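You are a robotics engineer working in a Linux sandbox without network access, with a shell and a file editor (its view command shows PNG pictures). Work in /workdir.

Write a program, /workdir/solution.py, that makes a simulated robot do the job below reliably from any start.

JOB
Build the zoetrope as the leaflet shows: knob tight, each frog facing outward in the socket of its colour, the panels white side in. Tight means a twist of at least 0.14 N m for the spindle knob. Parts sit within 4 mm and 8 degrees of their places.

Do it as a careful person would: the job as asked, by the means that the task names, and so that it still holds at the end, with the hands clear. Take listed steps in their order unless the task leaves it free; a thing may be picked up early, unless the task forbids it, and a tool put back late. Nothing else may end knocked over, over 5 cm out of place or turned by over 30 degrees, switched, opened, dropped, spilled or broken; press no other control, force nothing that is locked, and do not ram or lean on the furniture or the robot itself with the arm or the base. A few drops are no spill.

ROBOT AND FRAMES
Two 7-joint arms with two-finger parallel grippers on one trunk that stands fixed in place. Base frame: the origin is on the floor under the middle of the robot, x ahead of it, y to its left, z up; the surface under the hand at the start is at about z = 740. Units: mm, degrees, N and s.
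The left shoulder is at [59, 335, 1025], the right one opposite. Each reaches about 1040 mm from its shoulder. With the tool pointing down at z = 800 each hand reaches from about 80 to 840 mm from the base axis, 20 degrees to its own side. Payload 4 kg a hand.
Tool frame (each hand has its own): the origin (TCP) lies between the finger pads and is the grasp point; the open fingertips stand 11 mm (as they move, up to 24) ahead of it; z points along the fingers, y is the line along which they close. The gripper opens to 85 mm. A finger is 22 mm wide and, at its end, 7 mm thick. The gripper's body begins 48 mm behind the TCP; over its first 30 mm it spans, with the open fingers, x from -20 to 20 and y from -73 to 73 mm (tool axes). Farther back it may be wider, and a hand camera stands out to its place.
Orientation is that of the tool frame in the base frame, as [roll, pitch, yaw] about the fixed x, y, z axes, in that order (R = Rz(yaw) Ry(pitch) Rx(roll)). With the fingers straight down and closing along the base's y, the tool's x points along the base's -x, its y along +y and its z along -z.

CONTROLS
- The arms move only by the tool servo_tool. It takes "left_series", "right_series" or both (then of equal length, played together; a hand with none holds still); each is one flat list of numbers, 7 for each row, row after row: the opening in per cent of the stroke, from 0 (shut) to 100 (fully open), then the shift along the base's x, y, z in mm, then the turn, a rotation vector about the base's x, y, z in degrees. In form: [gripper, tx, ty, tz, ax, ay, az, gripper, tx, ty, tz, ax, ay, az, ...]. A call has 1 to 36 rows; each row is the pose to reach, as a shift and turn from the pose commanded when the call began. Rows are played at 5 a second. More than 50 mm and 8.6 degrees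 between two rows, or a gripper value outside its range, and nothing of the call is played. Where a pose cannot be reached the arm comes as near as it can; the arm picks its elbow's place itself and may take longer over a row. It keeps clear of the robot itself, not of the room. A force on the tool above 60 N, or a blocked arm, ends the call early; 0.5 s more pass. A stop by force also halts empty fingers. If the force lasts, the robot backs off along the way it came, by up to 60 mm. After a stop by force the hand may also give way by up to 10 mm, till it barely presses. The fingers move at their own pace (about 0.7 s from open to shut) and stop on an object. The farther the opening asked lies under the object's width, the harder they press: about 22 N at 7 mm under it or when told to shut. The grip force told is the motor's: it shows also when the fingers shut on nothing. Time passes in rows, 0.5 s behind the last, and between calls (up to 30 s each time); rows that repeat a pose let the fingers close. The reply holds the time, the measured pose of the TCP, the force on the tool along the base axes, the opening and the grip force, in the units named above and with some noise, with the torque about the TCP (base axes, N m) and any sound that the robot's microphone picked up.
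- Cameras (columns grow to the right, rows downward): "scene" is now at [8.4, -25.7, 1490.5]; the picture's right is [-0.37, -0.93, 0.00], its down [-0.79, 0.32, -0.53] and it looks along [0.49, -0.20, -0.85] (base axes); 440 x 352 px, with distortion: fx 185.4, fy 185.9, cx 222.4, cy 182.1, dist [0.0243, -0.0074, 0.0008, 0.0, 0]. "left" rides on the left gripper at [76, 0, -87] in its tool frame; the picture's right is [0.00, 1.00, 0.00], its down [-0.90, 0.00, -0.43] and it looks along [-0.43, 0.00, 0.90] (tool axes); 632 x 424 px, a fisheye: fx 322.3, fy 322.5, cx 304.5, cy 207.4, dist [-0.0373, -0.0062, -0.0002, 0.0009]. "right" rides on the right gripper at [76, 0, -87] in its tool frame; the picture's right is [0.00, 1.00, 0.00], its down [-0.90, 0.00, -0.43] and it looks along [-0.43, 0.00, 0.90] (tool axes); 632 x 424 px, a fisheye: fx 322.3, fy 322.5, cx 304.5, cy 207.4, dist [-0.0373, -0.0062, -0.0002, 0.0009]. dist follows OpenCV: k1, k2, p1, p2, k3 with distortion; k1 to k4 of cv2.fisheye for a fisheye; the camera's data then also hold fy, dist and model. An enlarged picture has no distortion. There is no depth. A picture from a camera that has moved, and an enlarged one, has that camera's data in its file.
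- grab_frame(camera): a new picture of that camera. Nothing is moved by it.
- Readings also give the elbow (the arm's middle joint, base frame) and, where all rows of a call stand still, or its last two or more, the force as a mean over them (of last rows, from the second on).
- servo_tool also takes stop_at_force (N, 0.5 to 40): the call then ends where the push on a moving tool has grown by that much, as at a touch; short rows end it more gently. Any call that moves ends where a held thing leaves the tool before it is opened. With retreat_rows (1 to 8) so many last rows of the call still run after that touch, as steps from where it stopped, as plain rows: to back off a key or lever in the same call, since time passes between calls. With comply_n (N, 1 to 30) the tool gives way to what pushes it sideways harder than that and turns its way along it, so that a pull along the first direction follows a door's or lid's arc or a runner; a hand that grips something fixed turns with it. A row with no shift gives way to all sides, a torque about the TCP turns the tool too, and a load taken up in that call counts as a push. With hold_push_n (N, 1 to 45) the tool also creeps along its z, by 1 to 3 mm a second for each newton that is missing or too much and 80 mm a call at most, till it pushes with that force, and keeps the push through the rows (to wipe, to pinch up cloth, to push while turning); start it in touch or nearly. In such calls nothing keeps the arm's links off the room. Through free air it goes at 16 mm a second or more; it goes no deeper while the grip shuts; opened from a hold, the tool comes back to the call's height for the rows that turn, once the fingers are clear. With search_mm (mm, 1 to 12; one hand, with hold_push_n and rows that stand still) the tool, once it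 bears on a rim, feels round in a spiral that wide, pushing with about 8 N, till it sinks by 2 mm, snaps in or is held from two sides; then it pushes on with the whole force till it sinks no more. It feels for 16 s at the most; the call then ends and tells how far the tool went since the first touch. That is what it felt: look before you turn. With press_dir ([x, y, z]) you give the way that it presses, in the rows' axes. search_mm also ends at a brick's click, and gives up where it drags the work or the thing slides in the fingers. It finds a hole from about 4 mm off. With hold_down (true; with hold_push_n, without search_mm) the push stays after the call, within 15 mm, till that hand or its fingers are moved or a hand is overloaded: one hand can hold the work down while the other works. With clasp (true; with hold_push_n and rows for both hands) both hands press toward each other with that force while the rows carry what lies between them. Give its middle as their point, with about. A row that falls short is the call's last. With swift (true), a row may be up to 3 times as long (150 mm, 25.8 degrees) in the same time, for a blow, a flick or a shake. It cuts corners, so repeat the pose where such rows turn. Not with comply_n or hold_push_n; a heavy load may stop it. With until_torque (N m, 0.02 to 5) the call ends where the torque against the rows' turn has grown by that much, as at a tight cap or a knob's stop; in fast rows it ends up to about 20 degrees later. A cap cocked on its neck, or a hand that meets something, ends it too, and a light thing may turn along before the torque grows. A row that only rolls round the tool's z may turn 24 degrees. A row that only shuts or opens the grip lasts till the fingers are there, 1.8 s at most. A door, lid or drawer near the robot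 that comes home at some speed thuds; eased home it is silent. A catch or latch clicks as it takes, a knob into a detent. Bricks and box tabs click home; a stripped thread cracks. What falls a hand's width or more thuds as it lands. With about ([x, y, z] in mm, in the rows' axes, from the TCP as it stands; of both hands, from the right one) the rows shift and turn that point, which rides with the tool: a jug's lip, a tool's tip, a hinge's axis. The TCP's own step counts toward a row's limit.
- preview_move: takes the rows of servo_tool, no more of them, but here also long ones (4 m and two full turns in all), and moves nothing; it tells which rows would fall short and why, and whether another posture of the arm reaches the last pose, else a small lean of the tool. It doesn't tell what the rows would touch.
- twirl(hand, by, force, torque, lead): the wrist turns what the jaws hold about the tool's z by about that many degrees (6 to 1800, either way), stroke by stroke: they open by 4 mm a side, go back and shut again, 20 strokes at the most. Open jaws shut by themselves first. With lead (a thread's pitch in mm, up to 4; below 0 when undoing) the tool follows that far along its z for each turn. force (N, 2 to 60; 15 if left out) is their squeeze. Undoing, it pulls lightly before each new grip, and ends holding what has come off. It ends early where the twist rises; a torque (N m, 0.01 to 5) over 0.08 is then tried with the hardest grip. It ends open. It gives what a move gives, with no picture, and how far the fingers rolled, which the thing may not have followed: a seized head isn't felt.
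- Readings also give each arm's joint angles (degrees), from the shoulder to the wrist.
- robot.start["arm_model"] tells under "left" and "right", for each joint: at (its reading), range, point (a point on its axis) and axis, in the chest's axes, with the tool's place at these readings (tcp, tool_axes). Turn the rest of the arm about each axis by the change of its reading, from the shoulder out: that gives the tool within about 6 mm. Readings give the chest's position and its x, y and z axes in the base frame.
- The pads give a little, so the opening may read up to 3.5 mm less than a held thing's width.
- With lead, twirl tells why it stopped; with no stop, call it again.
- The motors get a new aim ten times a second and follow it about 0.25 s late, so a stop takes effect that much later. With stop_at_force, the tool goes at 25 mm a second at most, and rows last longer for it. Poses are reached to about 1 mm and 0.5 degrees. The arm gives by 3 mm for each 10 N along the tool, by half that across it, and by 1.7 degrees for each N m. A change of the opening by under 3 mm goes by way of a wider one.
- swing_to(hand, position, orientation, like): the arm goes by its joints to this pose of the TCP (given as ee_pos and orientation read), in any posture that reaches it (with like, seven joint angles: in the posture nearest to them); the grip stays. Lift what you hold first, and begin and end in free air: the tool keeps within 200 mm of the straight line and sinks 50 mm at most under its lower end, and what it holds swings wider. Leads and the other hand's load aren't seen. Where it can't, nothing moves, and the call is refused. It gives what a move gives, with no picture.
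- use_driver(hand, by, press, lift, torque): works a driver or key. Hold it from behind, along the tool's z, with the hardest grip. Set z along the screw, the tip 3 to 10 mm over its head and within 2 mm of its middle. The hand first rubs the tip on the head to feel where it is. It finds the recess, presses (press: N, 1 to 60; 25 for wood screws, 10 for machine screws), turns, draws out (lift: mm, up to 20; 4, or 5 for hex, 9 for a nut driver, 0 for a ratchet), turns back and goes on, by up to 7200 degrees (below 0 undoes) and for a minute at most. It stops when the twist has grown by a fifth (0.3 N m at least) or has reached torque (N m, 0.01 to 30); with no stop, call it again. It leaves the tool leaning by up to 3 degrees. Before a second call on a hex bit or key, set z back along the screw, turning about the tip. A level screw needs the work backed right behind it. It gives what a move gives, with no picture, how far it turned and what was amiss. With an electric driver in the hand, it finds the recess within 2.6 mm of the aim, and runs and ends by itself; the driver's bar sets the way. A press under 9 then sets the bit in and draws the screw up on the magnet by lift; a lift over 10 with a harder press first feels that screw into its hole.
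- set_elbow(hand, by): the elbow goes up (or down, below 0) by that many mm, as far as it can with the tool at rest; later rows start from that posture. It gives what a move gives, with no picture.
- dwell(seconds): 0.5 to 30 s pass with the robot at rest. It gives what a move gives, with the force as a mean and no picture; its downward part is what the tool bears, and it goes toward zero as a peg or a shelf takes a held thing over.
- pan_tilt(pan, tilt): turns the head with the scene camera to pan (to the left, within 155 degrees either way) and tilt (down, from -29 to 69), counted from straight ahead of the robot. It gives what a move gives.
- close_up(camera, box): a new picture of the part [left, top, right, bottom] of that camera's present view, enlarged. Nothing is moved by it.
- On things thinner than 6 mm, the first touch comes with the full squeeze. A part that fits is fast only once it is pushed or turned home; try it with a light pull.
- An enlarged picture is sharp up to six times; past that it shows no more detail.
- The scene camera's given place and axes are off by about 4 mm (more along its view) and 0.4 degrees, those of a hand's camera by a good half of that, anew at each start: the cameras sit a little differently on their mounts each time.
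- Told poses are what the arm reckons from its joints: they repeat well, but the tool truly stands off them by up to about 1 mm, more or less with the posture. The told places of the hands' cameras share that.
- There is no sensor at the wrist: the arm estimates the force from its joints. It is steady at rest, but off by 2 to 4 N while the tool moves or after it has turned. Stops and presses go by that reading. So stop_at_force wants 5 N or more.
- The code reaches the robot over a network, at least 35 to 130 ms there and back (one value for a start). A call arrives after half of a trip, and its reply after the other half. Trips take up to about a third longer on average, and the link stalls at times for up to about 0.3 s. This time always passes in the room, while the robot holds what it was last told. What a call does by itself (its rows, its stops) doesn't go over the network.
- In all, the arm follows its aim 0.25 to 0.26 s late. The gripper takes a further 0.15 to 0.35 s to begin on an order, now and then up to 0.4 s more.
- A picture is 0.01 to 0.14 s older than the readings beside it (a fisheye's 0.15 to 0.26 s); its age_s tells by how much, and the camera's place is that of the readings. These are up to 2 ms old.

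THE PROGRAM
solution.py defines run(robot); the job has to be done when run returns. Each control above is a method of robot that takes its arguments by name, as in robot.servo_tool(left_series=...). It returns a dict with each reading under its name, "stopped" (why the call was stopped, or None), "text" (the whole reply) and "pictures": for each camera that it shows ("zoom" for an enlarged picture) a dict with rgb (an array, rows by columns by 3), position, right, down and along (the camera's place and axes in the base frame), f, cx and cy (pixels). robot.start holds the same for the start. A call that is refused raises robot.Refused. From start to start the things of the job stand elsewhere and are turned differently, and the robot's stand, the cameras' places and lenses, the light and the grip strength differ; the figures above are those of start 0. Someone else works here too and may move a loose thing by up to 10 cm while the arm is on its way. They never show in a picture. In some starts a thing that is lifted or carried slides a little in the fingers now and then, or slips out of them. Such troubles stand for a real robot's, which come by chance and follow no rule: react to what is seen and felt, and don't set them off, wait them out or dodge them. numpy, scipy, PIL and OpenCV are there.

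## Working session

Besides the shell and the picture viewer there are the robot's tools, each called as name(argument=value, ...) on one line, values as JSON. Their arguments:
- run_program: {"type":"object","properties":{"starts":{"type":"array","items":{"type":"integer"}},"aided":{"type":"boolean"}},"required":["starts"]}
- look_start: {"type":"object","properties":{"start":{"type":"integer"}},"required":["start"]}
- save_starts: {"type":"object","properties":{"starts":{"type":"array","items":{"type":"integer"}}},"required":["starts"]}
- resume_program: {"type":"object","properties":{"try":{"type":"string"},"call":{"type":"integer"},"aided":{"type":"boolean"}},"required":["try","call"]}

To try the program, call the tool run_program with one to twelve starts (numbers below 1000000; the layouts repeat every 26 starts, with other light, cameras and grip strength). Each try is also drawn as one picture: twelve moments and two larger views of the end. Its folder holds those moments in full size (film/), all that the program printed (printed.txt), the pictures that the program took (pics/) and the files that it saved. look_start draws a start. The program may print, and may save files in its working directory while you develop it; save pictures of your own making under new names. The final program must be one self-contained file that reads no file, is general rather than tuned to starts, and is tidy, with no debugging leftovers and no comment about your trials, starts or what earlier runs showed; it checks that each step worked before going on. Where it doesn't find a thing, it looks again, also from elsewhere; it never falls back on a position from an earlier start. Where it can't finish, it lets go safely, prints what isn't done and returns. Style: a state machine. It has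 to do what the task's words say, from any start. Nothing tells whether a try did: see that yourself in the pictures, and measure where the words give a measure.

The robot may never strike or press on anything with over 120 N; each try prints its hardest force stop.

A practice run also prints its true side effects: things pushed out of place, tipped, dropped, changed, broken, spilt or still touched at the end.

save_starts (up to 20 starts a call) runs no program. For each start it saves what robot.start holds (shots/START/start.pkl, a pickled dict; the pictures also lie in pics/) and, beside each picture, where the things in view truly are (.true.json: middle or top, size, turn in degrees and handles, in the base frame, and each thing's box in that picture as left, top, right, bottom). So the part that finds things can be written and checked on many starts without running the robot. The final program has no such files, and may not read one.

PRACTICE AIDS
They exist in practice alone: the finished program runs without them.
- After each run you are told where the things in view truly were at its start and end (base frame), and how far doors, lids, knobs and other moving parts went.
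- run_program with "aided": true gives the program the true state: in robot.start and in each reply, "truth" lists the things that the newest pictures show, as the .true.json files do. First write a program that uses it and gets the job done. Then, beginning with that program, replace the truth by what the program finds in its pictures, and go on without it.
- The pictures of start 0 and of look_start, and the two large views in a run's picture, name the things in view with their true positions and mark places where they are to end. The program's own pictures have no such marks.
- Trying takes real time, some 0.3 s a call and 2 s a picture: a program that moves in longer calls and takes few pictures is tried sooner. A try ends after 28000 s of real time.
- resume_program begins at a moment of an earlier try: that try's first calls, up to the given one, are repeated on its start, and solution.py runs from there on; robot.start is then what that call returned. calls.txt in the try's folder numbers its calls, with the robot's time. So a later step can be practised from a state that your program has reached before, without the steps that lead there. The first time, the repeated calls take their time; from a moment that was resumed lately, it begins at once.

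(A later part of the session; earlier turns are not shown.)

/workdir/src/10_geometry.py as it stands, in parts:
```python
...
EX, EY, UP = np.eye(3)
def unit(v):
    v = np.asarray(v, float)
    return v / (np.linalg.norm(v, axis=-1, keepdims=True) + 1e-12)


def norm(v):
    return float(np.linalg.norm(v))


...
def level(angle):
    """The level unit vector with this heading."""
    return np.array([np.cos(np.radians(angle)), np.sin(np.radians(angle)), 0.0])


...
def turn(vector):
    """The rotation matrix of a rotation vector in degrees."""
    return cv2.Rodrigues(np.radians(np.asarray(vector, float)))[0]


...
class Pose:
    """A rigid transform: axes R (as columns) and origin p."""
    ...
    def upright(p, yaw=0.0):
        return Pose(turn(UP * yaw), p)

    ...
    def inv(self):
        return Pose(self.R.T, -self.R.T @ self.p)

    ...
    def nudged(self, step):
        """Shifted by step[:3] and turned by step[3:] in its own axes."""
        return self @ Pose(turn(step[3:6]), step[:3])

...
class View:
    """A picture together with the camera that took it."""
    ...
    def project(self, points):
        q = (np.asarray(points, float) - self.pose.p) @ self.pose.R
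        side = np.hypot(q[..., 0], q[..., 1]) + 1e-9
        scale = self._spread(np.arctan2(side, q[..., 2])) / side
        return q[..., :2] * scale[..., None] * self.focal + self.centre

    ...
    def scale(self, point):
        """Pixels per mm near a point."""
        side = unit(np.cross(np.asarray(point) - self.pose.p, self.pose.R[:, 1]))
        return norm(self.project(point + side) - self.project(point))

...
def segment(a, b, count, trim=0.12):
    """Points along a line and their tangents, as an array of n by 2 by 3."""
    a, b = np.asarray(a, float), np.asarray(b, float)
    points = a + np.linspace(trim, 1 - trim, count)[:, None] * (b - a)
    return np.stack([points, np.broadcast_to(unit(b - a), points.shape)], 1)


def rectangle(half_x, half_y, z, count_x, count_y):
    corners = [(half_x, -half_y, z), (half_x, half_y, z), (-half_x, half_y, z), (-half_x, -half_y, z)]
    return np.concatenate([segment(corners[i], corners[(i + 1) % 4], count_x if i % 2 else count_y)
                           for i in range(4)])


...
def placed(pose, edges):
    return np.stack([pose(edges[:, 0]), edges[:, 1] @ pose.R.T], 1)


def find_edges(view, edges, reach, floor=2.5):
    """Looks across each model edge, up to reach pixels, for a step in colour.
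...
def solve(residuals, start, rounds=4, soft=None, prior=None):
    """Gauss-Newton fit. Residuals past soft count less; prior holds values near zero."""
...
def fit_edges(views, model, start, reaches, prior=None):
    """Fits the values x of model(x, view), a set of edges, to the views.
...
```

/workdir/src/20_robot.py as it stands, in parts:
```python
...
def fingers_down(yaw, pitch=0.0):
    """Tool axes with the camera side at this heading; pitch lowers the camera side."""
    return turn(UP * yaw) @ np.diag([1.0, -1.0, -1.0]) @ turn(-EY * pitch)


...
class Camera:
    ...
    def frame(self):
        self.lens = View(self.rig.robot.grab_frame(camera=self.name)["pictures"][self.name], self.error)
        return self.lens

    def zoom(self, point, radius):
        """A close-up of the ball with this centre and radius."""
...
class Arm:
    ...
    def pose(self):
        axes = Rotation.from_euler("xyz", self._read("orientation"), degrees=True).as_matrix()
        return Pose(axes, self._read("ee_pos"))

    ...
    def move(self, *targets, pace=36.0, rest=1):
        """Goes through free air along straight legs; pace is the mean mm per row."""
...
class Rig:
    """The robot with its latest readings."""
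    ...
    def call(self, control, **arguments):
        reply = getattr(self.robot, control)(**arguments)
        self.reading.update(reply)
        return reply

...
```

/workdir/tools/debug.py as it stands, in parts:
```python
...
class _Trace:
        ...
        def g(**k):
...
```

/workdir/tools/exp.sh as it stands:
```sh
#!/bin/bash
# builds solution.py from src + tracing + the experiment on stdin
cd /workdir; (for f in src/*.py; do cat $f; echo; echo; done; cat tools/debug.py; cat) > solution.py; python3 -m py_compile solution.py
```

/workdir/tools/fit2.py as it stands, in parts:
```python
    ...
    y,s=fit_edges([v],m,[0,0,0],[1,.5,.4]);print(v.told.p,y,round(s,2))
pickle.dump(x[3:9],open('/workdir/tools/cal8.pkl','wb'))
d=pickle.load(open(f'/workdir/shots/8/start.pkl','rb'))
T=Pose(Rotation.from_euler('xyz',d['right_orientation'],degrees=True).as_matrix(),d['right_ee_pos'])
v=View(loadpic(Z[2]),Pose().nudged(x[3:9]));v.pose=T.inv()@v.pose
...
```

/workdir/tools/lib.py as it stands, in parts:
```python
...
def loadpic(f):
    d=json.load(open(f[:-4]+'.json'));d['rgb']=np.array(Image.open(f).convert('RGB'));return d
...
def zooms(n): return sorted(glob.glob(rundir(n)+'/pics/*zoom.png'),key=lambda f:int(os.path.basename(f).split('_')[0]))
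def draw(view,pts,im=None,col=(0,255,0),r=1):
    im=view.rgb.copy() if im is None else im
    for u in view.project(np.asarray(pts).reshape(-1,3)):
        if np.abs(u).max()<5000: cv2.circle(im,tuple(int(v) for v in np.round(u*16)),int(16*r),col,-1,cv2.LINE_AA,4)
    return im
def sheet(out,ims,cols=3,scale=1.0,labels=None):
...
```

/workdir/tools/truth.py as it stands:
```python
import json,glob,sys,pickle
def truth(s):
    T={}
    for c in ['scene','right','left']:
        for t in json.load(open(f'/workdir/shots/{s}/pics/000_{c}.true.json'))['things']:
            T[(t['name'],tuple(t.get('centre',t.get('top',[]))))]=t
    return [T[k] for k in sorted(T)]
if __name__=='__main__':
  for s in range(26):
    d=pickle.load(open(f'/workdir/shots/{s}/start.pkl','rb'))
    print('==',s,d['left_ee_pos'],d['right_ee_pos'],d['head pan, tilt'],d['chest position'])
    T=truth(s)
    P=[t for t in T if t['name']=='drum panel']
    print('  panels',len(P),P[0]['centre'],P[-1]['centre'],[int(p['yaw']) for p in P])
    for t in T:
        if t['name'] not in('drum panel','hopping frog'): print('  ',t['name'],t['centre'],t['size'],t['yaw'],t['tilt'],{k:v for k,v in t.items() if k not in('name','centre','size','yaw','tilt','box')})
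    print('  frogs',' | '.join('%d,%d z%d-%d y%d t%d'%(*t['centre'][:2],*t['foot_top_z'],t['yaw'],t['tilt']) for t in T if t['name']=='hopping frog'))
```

View /workdir/pics/a.png

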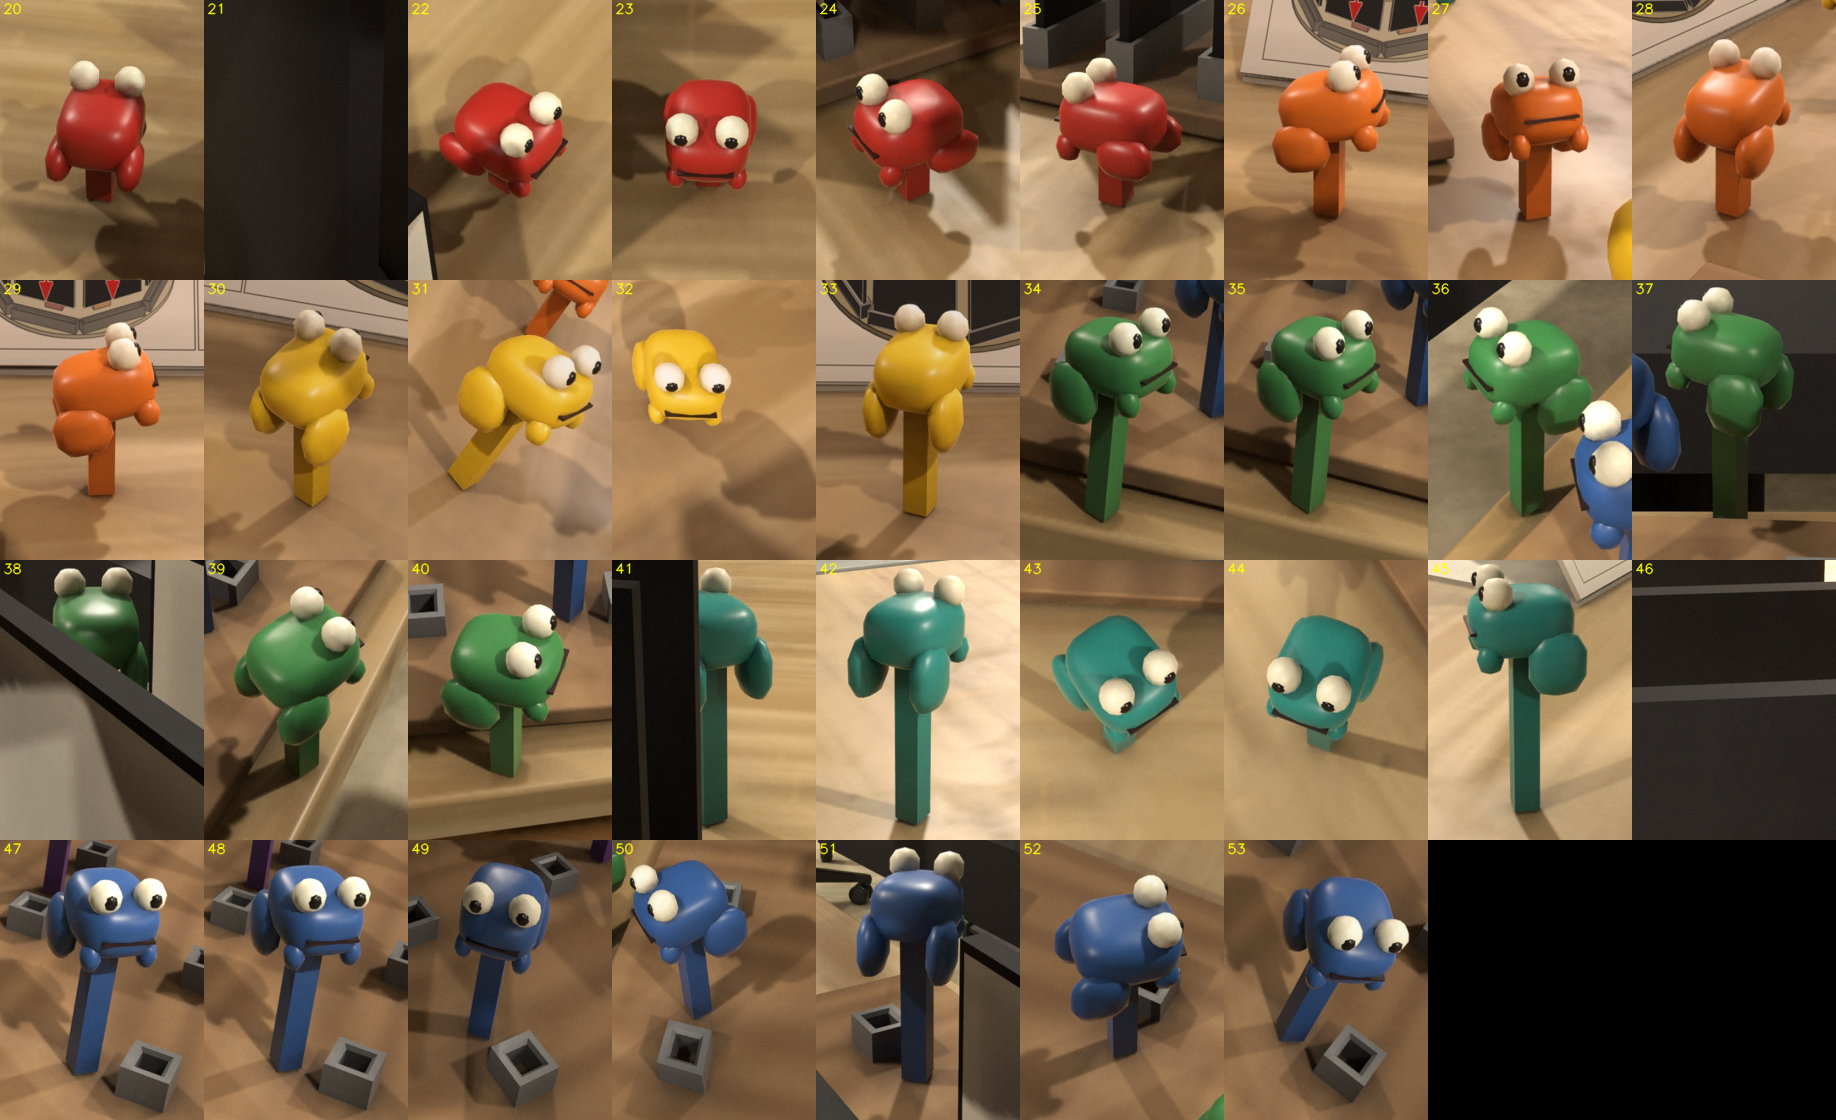

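```bash
cd /workdir; cat > tools/fit3.py <<'E'
from lib import *
Z=zooms(7)
d=pickle.load(open(f'/workdir/shots/8/start.pkl','rb'))
ims=[];cal={}
for h,idx in (('left',(0,1)),('right',(2,3))):
    T=Pose(Rotation.from_euler('xyz',d[h+'_orientation'],degrees=True).as_matrix(),d[h+'_ee_pos']);w=85/2
    V=[View(loadpic(Z[i])) for i in idx]
    def edges(s,th,cz,ln,rb):
        tip=11
        return np.concatenate([segment((11,s*(w+th),tip-6),(11,s*(w+th),tip-ln),10,.05),segment((11,s*(w+rb),tip-6),(11,s*(w+rb),tip-ln),6),
          segment((9.7,s*w,tip-cz),(9.7,s*(w+th),tip-cz),8,.2),segment((4,s*w,tip),(-4,s*w,tip),6),segment((-11,s*w,tip-7),(-11,s*w,tip-24),10),segment((11,s*(w+rb),tip-ln),(11,s*(w+th),tip-ln),4,.25)])
    def model(x,v):
        v.pose=v.told.nudged(x[:6]);return placed(T,edges(-1 if v is V[0] else 1,*x[6:]))
    x,s=fit_edges(V,lambda x,v:model(np.r_[x,0,0,0,6.5,2.5,37.5,1.5],v),[0,0,0],[4,3,2,2,1,1])
    x,s=fit_edges(V,model,np.r_[x,0,0,0,6.5,2.5,37.5,1.5],[1,.6,.4,.3],prior=[.01]*3+[.3]*3+[0]*4)
    print(h,x,s,'TCP seen at',(T.inv()@V[0].pose).inv().p)
    ims+=[draw(v,model(x,v)[:,0],r=2) for v in V];cal[h]=x[:6]
print((T.inv()@V[0].told.nudged(pickle.load(open('/workdir/tools/cal8.pkl','rb')))).inv().p)
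pickle.dump(cal,open('/workdir/tools/cal8f.pkl','wb'))
sheet('a',ims,4,.7)
E
python3 tools/fit3.py
```

```text
left [-1.49  0.85 -1.5  -0.11  0.13  0.18  6.46  1.69 37.44  1.47] 0.9886363636363636 TCP seen at [  1.1   29.75 112.  ]
right [ 1.54  0.53 -2.76 -0.06 -0.17 -0.21  6.5   1.6  37.43  1.51] 0.9886363636363636 TCP seen at [ -1.05  29.52 114.15]
[ -0.53  28.76 114.27]
```

View /workdir/pics/a.png

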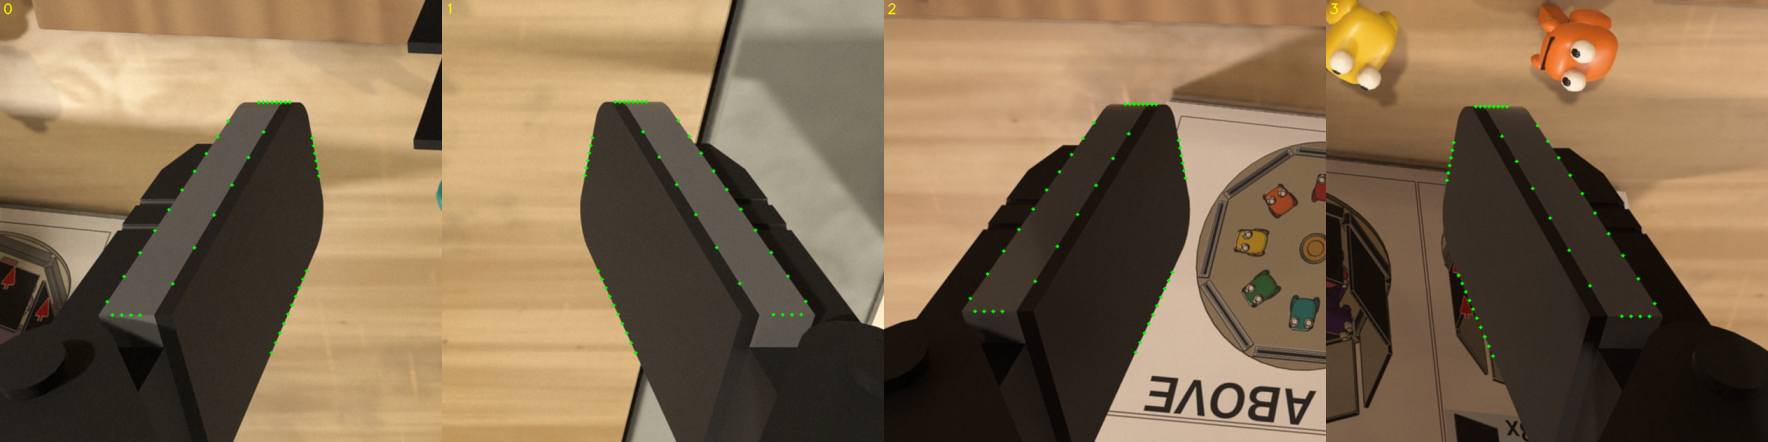

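```bash
cd /workdir; cat > tools/fit4.py <<'E'
from lib import *
from scipy.optimize import least_squares
Z=zooms(7);cal=pickle.load(open('/workdir/tools/cal8f.pkl','rb'))
FR={'red':([552,284,783],87,43,[20,22,23,24,25]),'orange':([640,-94,793],-5,53,[26,27,28,29]),'yellow':([630,-192,805],58,65,[30,31,32,33]),
'green':([310,65,815],-27,75,[34,37,39,40]),'teal':([687,148,819],126,79,[42,43,44,45]),'blue':([365,35,823],-50,72,[47,49,50,51,52,53])}
names='a b c p pz ex ey ez er fx fy fz fa fb fc lx ly lz la lb lc sx sw'.split()
g0=[13,12,9.5,2.9,2.9,6,7,11.5,4.7,9,9,-9,3,3,4.5,-8,11,-7,10,4.3,7,0,4]
def prims(g,ang):
    a,b,c,p,pz,ex,ey,ez,er,fx,fy,fz,fa,fb,fc,lx,ly,lz,la,lb,lc,sx,sw=g
    P=[(np.zeros(3),np.eye(3),np.array([a,b,c]),p)]
    for s in(1,-1): P+=[(np.array([ex,s*ey,ez]),np.eye(3),np.ones(3)*er,2),(np.array([fx,s*fy,fz]),np.eye(3),np.array([fa,fb,fc]),2),(np.array([lx+ang[1],s*ly,lz+ang[2]]),turn(EY*ang[0]),np.array([la+ang[3],lb,lc+ang[4]]),2)]
    return P
A=np.linspace(0,2*np.pi,48,endpoint=False)
def contour(g,ang,L,cam):
    P=prims(g,ang);E=[];ID=[]
    for i,(c,R,r,p) in enumerate(P):
        d=unit(c-cam);u=unit(np.cross(d,[.1,.2,1]));w=np.cross(d,u);a=A if i==0 else A[::3]
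        n=np.cos(a)[:,None]*u+np.sin(a)[:,None]*w;n=n-d*r.mean()/norm(c-cam);m=(n@R)*r;q=p/(p-1)
        x=r*np.sign(m)*abs(m)**(q-1)/((abs(m)**q).sum(1,keepdims=True))**((q-1)/q)
        E.append(np.stack([x@R.T+c,np.cross(d,n)],1));ID+=[i]*len(a)
    sx,sw=g[-2:]
    for cx,cy in((1,1),(1,-1),(-1,1),(-1,-1)): E.append(segment((sx+cx*sw,cy*sw,-10),(sx+cx*sw,cy*sw,-L),10,.05));ID+=[7]*10
    E.append(placed(Pose(p=[sx,0,0]),rectangle(sw,sw,-L,4,4)));ID+=[7]*16
    return np.concatenate(E),np.array(ID)
def visible(g,ang,L,cam):
    E,ID=contour(g,ang,L,cam);t=np.arange(-60,60,.7);X=E[:,0,None]+unit(E[:,0]-cam)[:,None]*t[:,None]
    ok=np.ones(len(E),bool);eye=np.isin(ID,[1,4])
    for i,(c,R,r,p) in enumerate(prims(g,ang)):
        ins=(abs(((X-c)@R)/(r+.3))**p).sum(-1)<1
        ok&=~((ins&(~eye[:,None]|(t<0))).any(1)&(ID!=i))
    ins=(abs(X[...,0]-g[-2])<g[-1]-.1)&(abs(X[...,1])<g[-1]-.1)&(X[...,2]>-L+.1)&(X[...,2]<0)
    return ok&~(ins.any(1)&~eye)
V=[(k,View(loadpic(Z[i]),Pose().nudged(cal['right' if n in('orange','yellow') else 'left']))) for k,(n,f) in enumerate(FR.items()) for i in f[3]]
x=np.r_[g0,np.concatenate([[*(np.array(f[0])+level(f[1]-90)*2-[0,0,16]),f[1]-90,f[2]-16,0,0,0,0,0] for f in FR.values()]),np.zeros(3*len(V))]
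x0=x.copy();G=len(g0)
def ed(x,j,vis=False):
    k,v=V[j];f=x[G+10*k:G+10*k+10];P=Pose.upright(f[:3]+x[G+60+3*j:][:3],f[3]);cam=P.inv()(v.pose.p)
    if vis: return visible(x[:G],f[5:],f[4],cam)
    return placed(P,contour(x[:G],f[5:],f[4],cam)[0])
w=np.r_[np.full(G,.05),np.tile([.02,.02,.02,3,.02,.002,.1,.1,.1,.1],6),np.full(3*len(V),.3)]
for reach in (3,3,2,2,1.5,1,1,.6):
    M=[]
    for j,(k,v) in enumerate(V):
        E=ed(x,j);s=v.scale(E[0,0]);p,n,ok=find_edges(v,E,reach*s,5);M.append((p,n,ok&ed(x,j,True),s))
    def rj(x,j):
        p,n,ok,s=M[j];return ((V[j][1].project(ed(x,j)[ok,0])-p[ok])*n[ok]).sum(1)/s
    for it in range(2):
        H=np.diag(w**2)+np.eye(len(x))*1e-3;b=-w**2*(x-x0);rr=[]
        for j,(k,v) in enumerate(V):
            r=rj(x,j);idx=np.r_[np.arange(G),G+10*k+np.arange(10),G+60+3*j+np.arange(3)];J=np.stack([(rj(x+.01*np.eye(len(x))[i],j)-r)/.01 for i in idx],1)
            ww=1/(1+(r/(reach*.4))**2)**1.5;H[np.ix_(idx,idx)]+=J.T@(J*ww[:,None]);b[idx]-=J.T@(r*ww);rr+=list(r)
        x=x+np.linalg.solve(H,b)
    print(reach,np.median(np.abs(rr)))
print(dict(zip(names,x[:G].round(2).tolist())))
for k,n in enumerate(FR):
    f=x[G+10*k:G+10*k+10];print(n,f[:6],'leg c',x[15]+f[6],x[17]+f[7],'r',x[18]+f[8],x[20]+f[9])
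sheet('a',[np.rot90(draw(V[j][1],ed(x,j)[ed(x,j,True),0],r=2),2)[60:570,130:500] for j in (0,3,4,5,8,9,10,13,14,17,20,24)],6,.75)
E
python3 tools/fit4.py
```

```text
3 0.6415182076157968
3 0.3902289714101748
2 0.304703981766142
2 0.27640291798155325
1.5 0.22224824250841943
1 0.17391952304866895
1 0.15255832222899512
0.6 0.1232388714342717
{'a': 15.28, 'b': 12.27, 'c': 9.3, 'p': 3.24, 'pz': 2.9, 'ex': 7.97, 'ey': 7.0, 'ez': 10.6, 'er': 4.7, 'fx': 10.32, 'fy': 8.92, 'fz': -7.71, 'fa': 3.86, 'fb': 2.89, 'fc': 4.38, 'lx': -8.11, 'ly': 10.53, 'lz': -10.1, 'la': 9.18, 'lb': 4.22, 'lc': 9.01, 'sx': -0.89, 'sw': 4.02}
red [553.3  283.45 767.25  -2.9   26.69  -1.66] leg c -8.891383519783316 -6.777653190295521 r 8.939403663128273 6.657997917510404
orange [641.97 -94.54 777.18 -94.99  36.21 -26.53] leg c -6.962607534945984 -10.97779291231825 r 8.855547434722576 8.074610634300504
yellow [ 631.01 -192.75  788.38  -32.     48.22    1.38] leg c -6.497972784522683 -12.971863676754916 r 8.949296339272804 9.880608096440108
green [ 309.76   64.35  797.6  -117.     58.64   -7.54] leg c -7.8245639247017005 -11.61973488451217 r 8.944279808255045 10.72925115559462
teal [688.07 148.72 802.96  36.03  63.27  -0.57] leg c -8.952235918905538 -10.237085150356208 r 9.030016772764828 10.08685158757316
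blue [ 364.26   35.43  809.15 -139.99   56.31  -76.57] leg c -9.546866441454677 -8.792055672041487 r 10.156562577800244 9.149406516624378
```

View /workdir/pics/a.png

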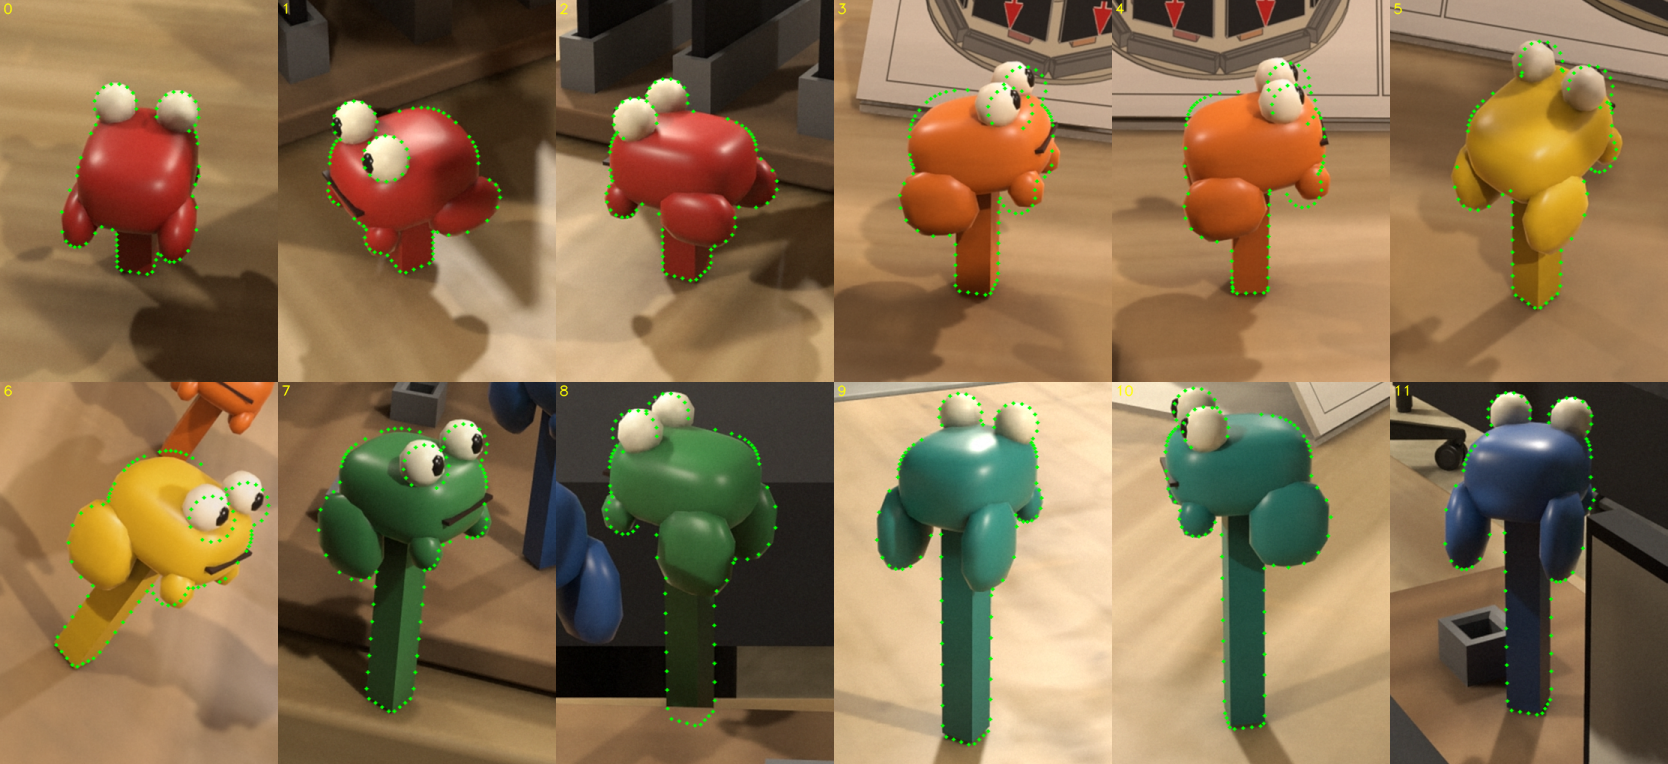

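```bash
cd /workdir; python3 - <<'E'
s=open('tools/fit4.py').read()
s=s.replace("turn(EY*ang[0]),np.array([la","np.eye(3),np.array([la").replace("    return P\n","    Rp=turn(-EY*ang[0]);return [(Rp@c,Rp@R,r,p) for c,R,r,p in P]\n")
s=s.replace("g0=[13,12,9.5,2.9,2.9,6,7,11.5,4.7,9,9,-9,3,3,4.5,-8,11,-7,10,4.3,7,0,4]","g0=[15,12,9.3,3.2,2.9,8,7,10.6,4.7,10.3,9,-7.7,3.9,3,4.4,-9,10.5,-8,9,4.2,8,0,4]")
s=s.replace("f[2]-16,0,0,0,0,0] for f in FR.values()","f[2]-16,15*np.sin(k*np.pi/4),0,0,0,0] for k,f in enumerate(FR.values())").replace("[34,37,39,40]","[34,35,39,40]")
open('tools/fit4.py','w').write(s)
E
python3 tools/fit4.py
```

```text
3 0.3535059924995463
3 0.13228334925965807
2 0.10557224674721745
2 0.09374834251163885
1.5 0.0892845143539029
1 0.0843357052806385
1 0.08390155432259805
0.6 0.08087117212110363
{'a': 15.33, 'b': 12.36, 'c': 9.46, 'p': 3.2, 'pz': 2.9, 'ex': 8.03, 'ey': 7.02, 'ez': 10.71, 'er': 4.73, 'fx': 10.47, 'fy': 9.01, 'fz': -7.94, 'fa': 3.79, 'fb': 2.84, 'fc': 4.48, 'lx': -8.96, 'ly': 10.5, 'lz': -9.33, 'la': 8.95, 'lb': 4.23, 'lc': 9.27, 'sx': -0.89, 'sw': 4.02}
red [553.17 283.35 766.68  -2.9   26.74  -0.19] leg c -8.896867997119728 -6.80298241576132 r 8.943866664269452 6.720104149998198
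orange [641.69 -94.39 776.57 -94.98  35.4   14.02] leg c -9.285027460176005 -8.355171697924087 r 8.764165246269316 7.970927049986331
yellow [ 630.64 -193.4   788.88  -32.02   47.27   12.14] leg c -9.065788126389673 -10.261393014904929 r 8.915761243923033 10.219471776399464
green [ 309.35   64.92  797.27 -117.01   58.43    6.19] leg c -8.915650941653753 -10.410081831305947 r 8.87859142236058 10.634567179303861
teal [688.09 148.61 802.51  36.04  63.45  -0.14] leg c -8.889623381808244 -10.273108054441488 r 9.115060398871766 10.13630263474477
blue [ 364.09   35.27  809.57 -139.92   56.95   -6.03] leg c -8.687839936729667 -10.209856674285849 r 9.060177241240238 10.28111938321213
```

```bash
cd /workdir; tools/exp.sh <<'E'
def run(robot):
    rig=Rig(_Trace(robot));L,R=rig.arms['left'],rig.arms['right']
    for a in (L,R): a.move(Pose(fingers_down(-140*a.sign),[400,480*a.sign,1040]))
    r=rig.call('pan_tilt',pan=-12,tilt=57)
    print(r['pictures'].keys())
    rig.head.frame()
    for x in (330,640):
        for y in (-620,-310,0,310):
            rig.head.zoom(np.array([x,y,760.]),175)
    for a in (L,R): a.camera.frame()
    print('wall',_time.time()-rig.robot.t0,_time.strftime('%H:%M:%S'))
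    print(' '*1500)
E
```

```text
(no output)
```

run_program(starts=[0,1,5,9])

```text
start 0: the program ran to its end; ended at 7 s after 14 calls; force stops 0; side effects: none; picture: runs/008_start0/film.png
truly, at the start (base frame, mm): zoetrope foot middle [458.0, -252.0, 781.0], turned 45.0 degrees; zoetrope platter middle [600.0, -624.0, 771.0], turned -88.0 degrees; hopping frog middle [621.0, -84.0, 761.0], turned -121.0 degrees; drum panel middle [372.0, 160.0, 801.0], turned -90.0 degrees; hopping frog middle [725.0, 40.0, 767.0], turned 9.0 degrees; drum panel middle [410.0, 160.0, 801.0], turned -90.0 degrees; hopping frog middle [586.0, 240.0, 773.0], turned 55.0 degrees; drum panel middle [448.0, 160.0, 801.0], turned -90.0 degrees; hopping frog middle [607.0, 8.0, 788.0], turned -109.0 degrees; drum panel middle [486.0, 160.0, 801.0], turned -90.0 degrees; hopping frog middle [387.0, -92.0, 779.0], turned 103.0 degrees; drum panel middle [524.0, 160.0, 801.0], turned -90.0 degrees; hopping frog middle [468.0, 254.0, 776.0], turned -22.0 degrees; drum panel middle [562.0, 160.0, 801.0], turned -90.0 degrees; hopping frog middle [674.0, 119.0, 770.0], turned -30.0 degrees; drum panel middle [600.0, 160.0, 801.0], turned -90.0 degrees
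truly, at the end (base frame, mm): zoetrope foot middle [458.0, -252.0, 781.0], turned 45.0 degrees; zoetrope platter middle [600.0, -624.0, 771.0], turned -88.0 degrees; hopping frog middle [621.0, -84.0, 761.0], turned -121.0 degrees; drum panel middle [372.0, 160.0, 801.0], turned -90.0 degrees; hopping frog middle [725.0, 40.0, 767.0], turned 9.0 degrees; drum panel middle [410.0, 160.0, 801.0], turned -90.0 degrees; hopping frog middle [586.0, 240.0, 773.0], turned 55.0 degrees; drum panel middle [448.0, 160.0, 801.0], turned -90.0 degrees; hopping frog middle [607.0, 8.0, 788.0], turned -109.0 degrees; drum panel middle [486.0, 160.0, 801.0], turned -90.0 degrees; hopping frog middle [387.0, -92.0, 779.0], turned 103.0 degrees; drum panel middle [524.0, 160.0, 801.0], turned -90.0 degrees; hopping frog middle [468.0, 254.0, 776.0], turned -22.0 degrees; drum panel middle [562.0, 160.0, 801.0], turned -90.0 degrees; hopping frog middle [674.0, 119.0, 770.0], turned -30.0 degrees; drum panel middle [600.0, 160.0, 801.0], turned -90.0 degrees
  #1 t2.6 w3 servo l [399.8,480.5,1040.5] [179.9,0.1,-139.9] F[-2.1,-3.0,-3.5] T0.04 w85.0/0.0 q[-45,11,-25,96,5,73,158]  
  #2 t5.0 w5 servo r [400.2,-480.0,1040.0] [179.9,0.1,139.8] F[-1.2,0.2,-0.5] T-0.15 w85.0/0.1 q[-71,19,-62,95,17,75,145]  
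  #3 t6.2 w6 pan_t r [400.2,-480.0,1040.0] [179.9,0.1,139.8] F[-1.3,-0.1,-0.6] T-0.14 w85.0/0.1 q[-71,19,-62,95,17,75,145] {'pan': -12,'tilt': 57} 
dict_keys([])
  #4 grab_frame scene z-1
  #5 close_up scene z0
  #6 close_up scene z1
  #7 close_up scene z2
  #8 close_up scene z3
  #9 close_up scene z4
  #10 close_up scene z5
  #11 close_up scene z6
  #12 close_up scene z7
  #13 grab_frame left z7
  #14 grab_frame right z7
wall 18.983402490615845 03:58:34

start 1: the program ran to its end; ended at 8 s after 14 calls; force stops 0; side effects: none; picture: runs/008_start1/film.png
truly, at the start (base frame, mm): zoetrope foot middle [573.0, -94.0, 781.0], turned 103.0 degrees; zoetrope platter middle [581.0, -414.0, 771.0], turned -92.0 degrees; hopping frog middle [649.0, 67.0, 761.0], turned -148.0 degrees; drum panel middle [422.0, 310.0, 801.0], turned -90.0 degrees; hopping frog middle [415.0, -53.0, 767.0], turned -16.0 degrees; drum panel middle [460.0, 310.0, 801.0], turned -90.0 degrees; hopping frog middle [717.0, 166.0, 773.0], turned -94.0 degrees; drum panel middle [498.0, 310.0, 801.0], turned -90.0 degrees; hopping frog middle [413.0, 181.0, 788.0], turned 71.0 degrees; drum panel middle [536.0, 310.0, 801.0], turned -90.0 degrees; hopping frog middle [552.0, 62.0, 754.0], turned -105.0 degrees; drum panel middle [574.0, 310.0, 801.0], turned -90.0 degrees; drum panel middle [612.0, 310.0, 801.0], turned -90.0 degrees; hopping frog middle [494.0, 194.0, 781.0], turned -90.0 degrees; drum panel middle [650.0, 310.0, 801.0], turned -90.0 degrees; hopping frog middle [440.0, 66.0, 764.0], turned -20.0 degrees
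truly, at the end (base frame, mm): zoetrope foot middle [573.0, -94.0, 781.0], turned 103.0 degrees; zoetrope platter middle [581.0, -414.0, 771.0], turned -92.0 degrees; hopping frog middle [649.0, 67.0, 761.0], turned -148.0 degrees; drum panel middle [422.0, 310.0, 801.0], turned -90.0 degrees; hopping frog middle [415.0, -53.0, 767.0], turned -16.0 degrees; drum panel middle [460.0, 310.0, 801.0], turned -90.0 degrees; hopping frog middle [717.0, 166.0, 773.0], turned -94.0 degrees; drum panel middle [498.0, 310.0, 801.0], turned -90.0 degrees; hopping frog middle [413.0, 181.0, 788.0], turned 71.0 degrees; drum panel middle [536.0, 310.0, 801.0], turned -90.0 degrees; hopping frog middle [552.0, 62.0, 754.0], turned -105.0 degrees; drum panel middle [574.0, 310.0, 801.0], turned -90.0 degrees; hopping frog middle [722.0, 348.0, 776.0], turned 94.0 degrees; drum panel middle [612.0, 310.0, 801.0], turned -90.0 degrees; hopping frog middle [494.0, 194.0, 781.0], turned -90.0 degrees; drum panel middle [650.0, 310.0, 801.0], turned -90.0 degrees
  #1 t2.4 w3 servo l [399.4,480.0,1039.6] [-180.0,0.0,-139.8] F[0.9,0.3,2.2] T0.05 w85.3/0.1 q[-30,9,-7,96,1,73,162]  
  #2 t5.4 w8 servo r [400.2,-479.6,1039.7] [179.7,-0.1,140.0] F[1.6,0.6,-0.5] T0.18 w85.3/0.0 q[-23,9,1,97,0,73,164]  
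  #3 t6.5 w9 pan_t r [400.1,-479.9,1039.9] [179.8,0.0,140.0] F[2.0,0.1,-1.0] T0.19 w85.3/0.1 q[-23,9,1,97,0,73,164] {'pan': -12,'tilt': 57} 
dict_keys([])
  #4 grab_frame scene z-1
  #5 close_up scene z0
  #6 close_up scene z1
  #7 close_up scene z2
  #8 close_up scene z3
  #9 close_up scene z4
  #10 close_up scene z5
  #11 close_up scene z6
  #12 close_up scene z7
  #13 grab_frame left z7
  #14 grab_frame right z7
wall 21.925268173217773 03:58:37

start 5: the program ran to its end; ended at 8 s after 14 calls; force stops 0; side effects: none; picture: runs/008_start5/film.png
truly, at the start (base frame, mm): zoetrope foot middle [505.0, -233.0, 781.0], turned -85.0 degrees; zoetrope platter middle [554.0, -658.0, 771.0], turned -20.0 degrees; hopping frog middle [548.0, -121.0, 757.0], turned -64.0 degrees; drum panel middle [322.0, 160.0, 801.0], turned -90.0 degrees; hopping frog middle [395.0, 238.0, 767.0], turned 40.0 degrees; drum panel middle [360.0, 160.0, 801.0], turned -90.0 degrees; hopping frog middle [646.0, 19.0, 773.0], turned -76.0 degrees; drum panel middle [398.0, 160.0, 801.0], turned -90.0 degrees; hopping frog middle [276.0, -179.0, 777.0], turned -72.0 degrees; drum panel middle [436.0, 160.0, 801.0], turned -90.0 degrees; hopping frog middle [285.0, 64.0, 779.0], turned -85.0 degrees; drum panel middle [474.0, 160.0, 801.0], turned -90.0 degrees; hopping frog middle [306.0, 251.0, 776.0], turned 111.0 degrees; drum panel middle [512.0, 160.0, 801.0], turned -90.0 degrees; hopping frog middle [356.0, -344.0, 770.0], turned 120.0 degrees; drum panel middle [550.0, 160.0, 801.0], turned -90.0 degrees
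truly, at the end (base frame, mm): zoetrope foot middle [505.0, -233.0, 781.0], turned -85.0 degrees; zoetrope platter middle [554.0, -658.0, 771.0], turned -20.0 degrees; hopping frog middle [548.0, -121.0, 757.0], turned -64.0 degrees; drum panel middle [322.0, 160.0, 801.0], turned -90.0 degrees; hopping frog middle [395.0, 238.0, 767.0], turned 40.0 degrees; drum panel middle [360.0, 160.0, 801.0], turned -90.0 degrees; hopping frog middle [646.0, 19.0, 773.0], turned -76.0 degrees; drum panel middle [398.0, 160.0, 801.0], turned -90.0 degrees; hopping frog middle [276.0, -179.0, 777.0], turned -72.0 degrees; drum panel middle [436.0, 160.0, 801.0], turned -90.0 degrees; hopping frog middle [285.0, 64.0, 779.0], turned -85.0 degrees; drum panel middle [474.0, 160.0, 801.0], turned -90.0 degrees; hopping frog middle [306.0, 251.0, 776.0], turned 111.0 degrees; drum panel middle [512.0, 160.0, 801.0], turned -90.0 degrees; hopping frog middle [356.0, -344.0, 770.0], turned 120.0 degrees; drum panel middle [550.0, 160.0, 801.0], turned -90.0 degrees
  #1 t2.2 w3 servo l [399.0,479.7,1039.8] [179.9,0.0,-140.0] F[-1.4,-1.7,0.2] T-0.12 w85.3/0.1 q[-77,29,-82,95,29,81,132]  
  #2 t5.1 w6 servo r [399.6,-480.0,1039.6] [-179.9,0.2,140.3] F[-2.9,2.5,1.1] T-0.23 w85.3/0.0 q[-48,11,-29,96,6,73,157]  
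  #3 t6.3 w8 pan_t r [399.8,-479.7,1039.4] [-179.9,0.2,140.3] F[-3.3,2.6,1.0] T-0.23 w85.3/0.0 q[-48,11,-29,96,6,73,157] {'pan': -12,'tilt': 57} 
dict_keys([])
  #4 grab_frame scene z-1
  #5 close_up scene z0
  #6 close_up scene z1
  #7 close_up scene z2
  #8 close_up scene z3
  #9 close_up scene z4
  #10 close_up scene z5
  #11 close_up scene z6
  #12 close_up scene z7
  #13 grab_frame left z7
  #14 grab_frame right z7
wall 20.631388664245605 03:58:34

start 9: the program ran to its end; ended at 7 s after 14 calls; force stops 0; side effects: none; picture: runs/008_start9/film.png
truly, at the start (base frame, mm): zoetrope foot middle [478.0, -93.0, 781.0], turned -38.0 degrees; zoetrope platter middle [484.0, -496.0, 771.0], turned 145.0 degrees; hopping frog middle [709.0, 345.0, 761.0], turned -111.0 degrees; drum panel middle [361.0, 299.0, 801.0], turned -90.0 degrees; hopping frog middle [588.0, 177.0, 778.0], turned 122.0 degrees; drum panel middle [399.0, 299.0, 801.0], turned -90.0 degrees; hopping frog middle [652.0, 30.0, 773.0], turned 101.0 degrees; drum panel middle [437.0, 299.0, 801.0], turned -90.0 degrees; hopping frog middle [330.0, 394.0, 777.0], turned 172.0 degrees; drum panel middle [475.0, 299.0, 801.0], turned -90.0 degrees; hopping frog middle [553.0, 83.0, 790.0], turned 93.0 degrees; drum panel middle [513.0, 299.0, 801.0], turned -90.0 degrees; hopping frog middle [637.0, -23.0, 776.0], turned -85.0 degrees; drum panel middle [551.0, 299.0, 801.0], turned -90.0 degrees; hopping frog middle [533.0, 150.0, 781.0], turned 69.0 degrees; drum panel middle [589.0, 298.0, 801.0], turned -90.0 degrees
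truly, at the end (base frame, mm): zoetrope foot middle [478.0, -93.0, 781.0], turned -38.0 degrees; zoetrope platter middle [484.0, -496.0, 771.0], turned 145.0 degrees; hopping frog middle [709.0, 345.0, 761.0], turned -111.0 degrees; drum panel middle [361.0, 299.0, 801.0], turned -90.0 degrees; hopping frog middle [588.0, 177.0, 778.0], turned 122.0 degrees; drum panel middle [399.0, 299.0, 801.0], turned -90.0 degrees; hopping frog middle [652.0, 30.0, 773.0], turned 101.0 degrees; drum panel middle [437.0, 299.0, 801.0], turned -90.0 degrees; hopping frog middle [330.0, 394.0, 777.0], turned 172.0 degrees; drum panel middle [475.0, 299.0, 801.0], turned -90.0 degrees; hopping frog middle [553.0, 83.0, 790.0], turned 93.0 degrees; drum panel middle [513.0, 299.0, 801.0], turned -90.0 degrees; hopping frog middle [637.0, -23.0, 776.0], turned -85.0 degrees; drum panel middle [551.0, 299.0, 801.0], turned -90.0 degrees; hopping frog middle [533.0, 150.0, 781.0], turned 69.0 degrees; drum panel middle [589.0, 298.0, 801.0], turned -90.0 degrees
  #1 t2.2 w2 servo l [399.5,480.5,1039.8] [-179.8,0.0,-140.2] F[-0.2,-0.4,0.7] T-0.06 w85.2/0.1 q[99,-46,75,98,44,94,113]  
  #2 t5.2 w6 servo r [399.8,-480.7,1039.3] [179.8,-0.1,139.8] F[0.0,0.7,-1.2] T-0.06 w85.2/0.0 q[-29,9,-6,96,1,73,162]  
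  #3 t6.2 w7 pan_t r [399.9,-480.3,1039.7] [179.9,0.0,139.9] F[-0.1,0.9,-0.9] T-0.05 w85.2/0.1 q[-29,9,-6,96,1,73,162] {'pan': -12,'tilt': 57} 
dict_keys([])
  #4 grab_frame scene z-1
  #5 close_up scene z0
  #6 close_up scene z1
  #7 close_up scene z2
  #8 close_up scene z3
  #9 close_up scene z4
  #10 close_up scene z5
  #11 close_up scene z6
  #12 close_up scene z7
  #13 grab_frame left z7
  #14 grab_frame right z7
wall 18.811075925827026 03:58:34
```

```bash
cd /workdir; grep wall runs/0{08,09,10,11}*/printed.txt
```

```text
runs/008_start0/printed.txt:wall 18.983402490615845 03:58:34
runs/008_start1/printed.txt:wall 21.925268173217773 03:58:37
runs/008_start5/printed.txt:wall 20.631388664245605 03:58:34
runs/008_start9/printed.txt:wall 18.811075925827026 03:58:34grep: runs/009*/printed.txt: No such file or directory
grep: runs/010*/printed.txt: No such file or directory
grep: runs/011*/printed.txt: No such file or directory
```

```bash
cd /workdir
python3 - <<'E'
import sys; sys.path.insert(0,'tools')
from lib import *
F=sorted(glob.glob('runs/008_start0/pics/*zoom.png'));G=sorted(glob.glob('runs/008_start5/pics/*zoom.png'))
sheet('a',[loadpic(f)['rgb'] for f in F[::-1]+G[::-1][:4]],4,1)
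E
```

```text
(no output)
```

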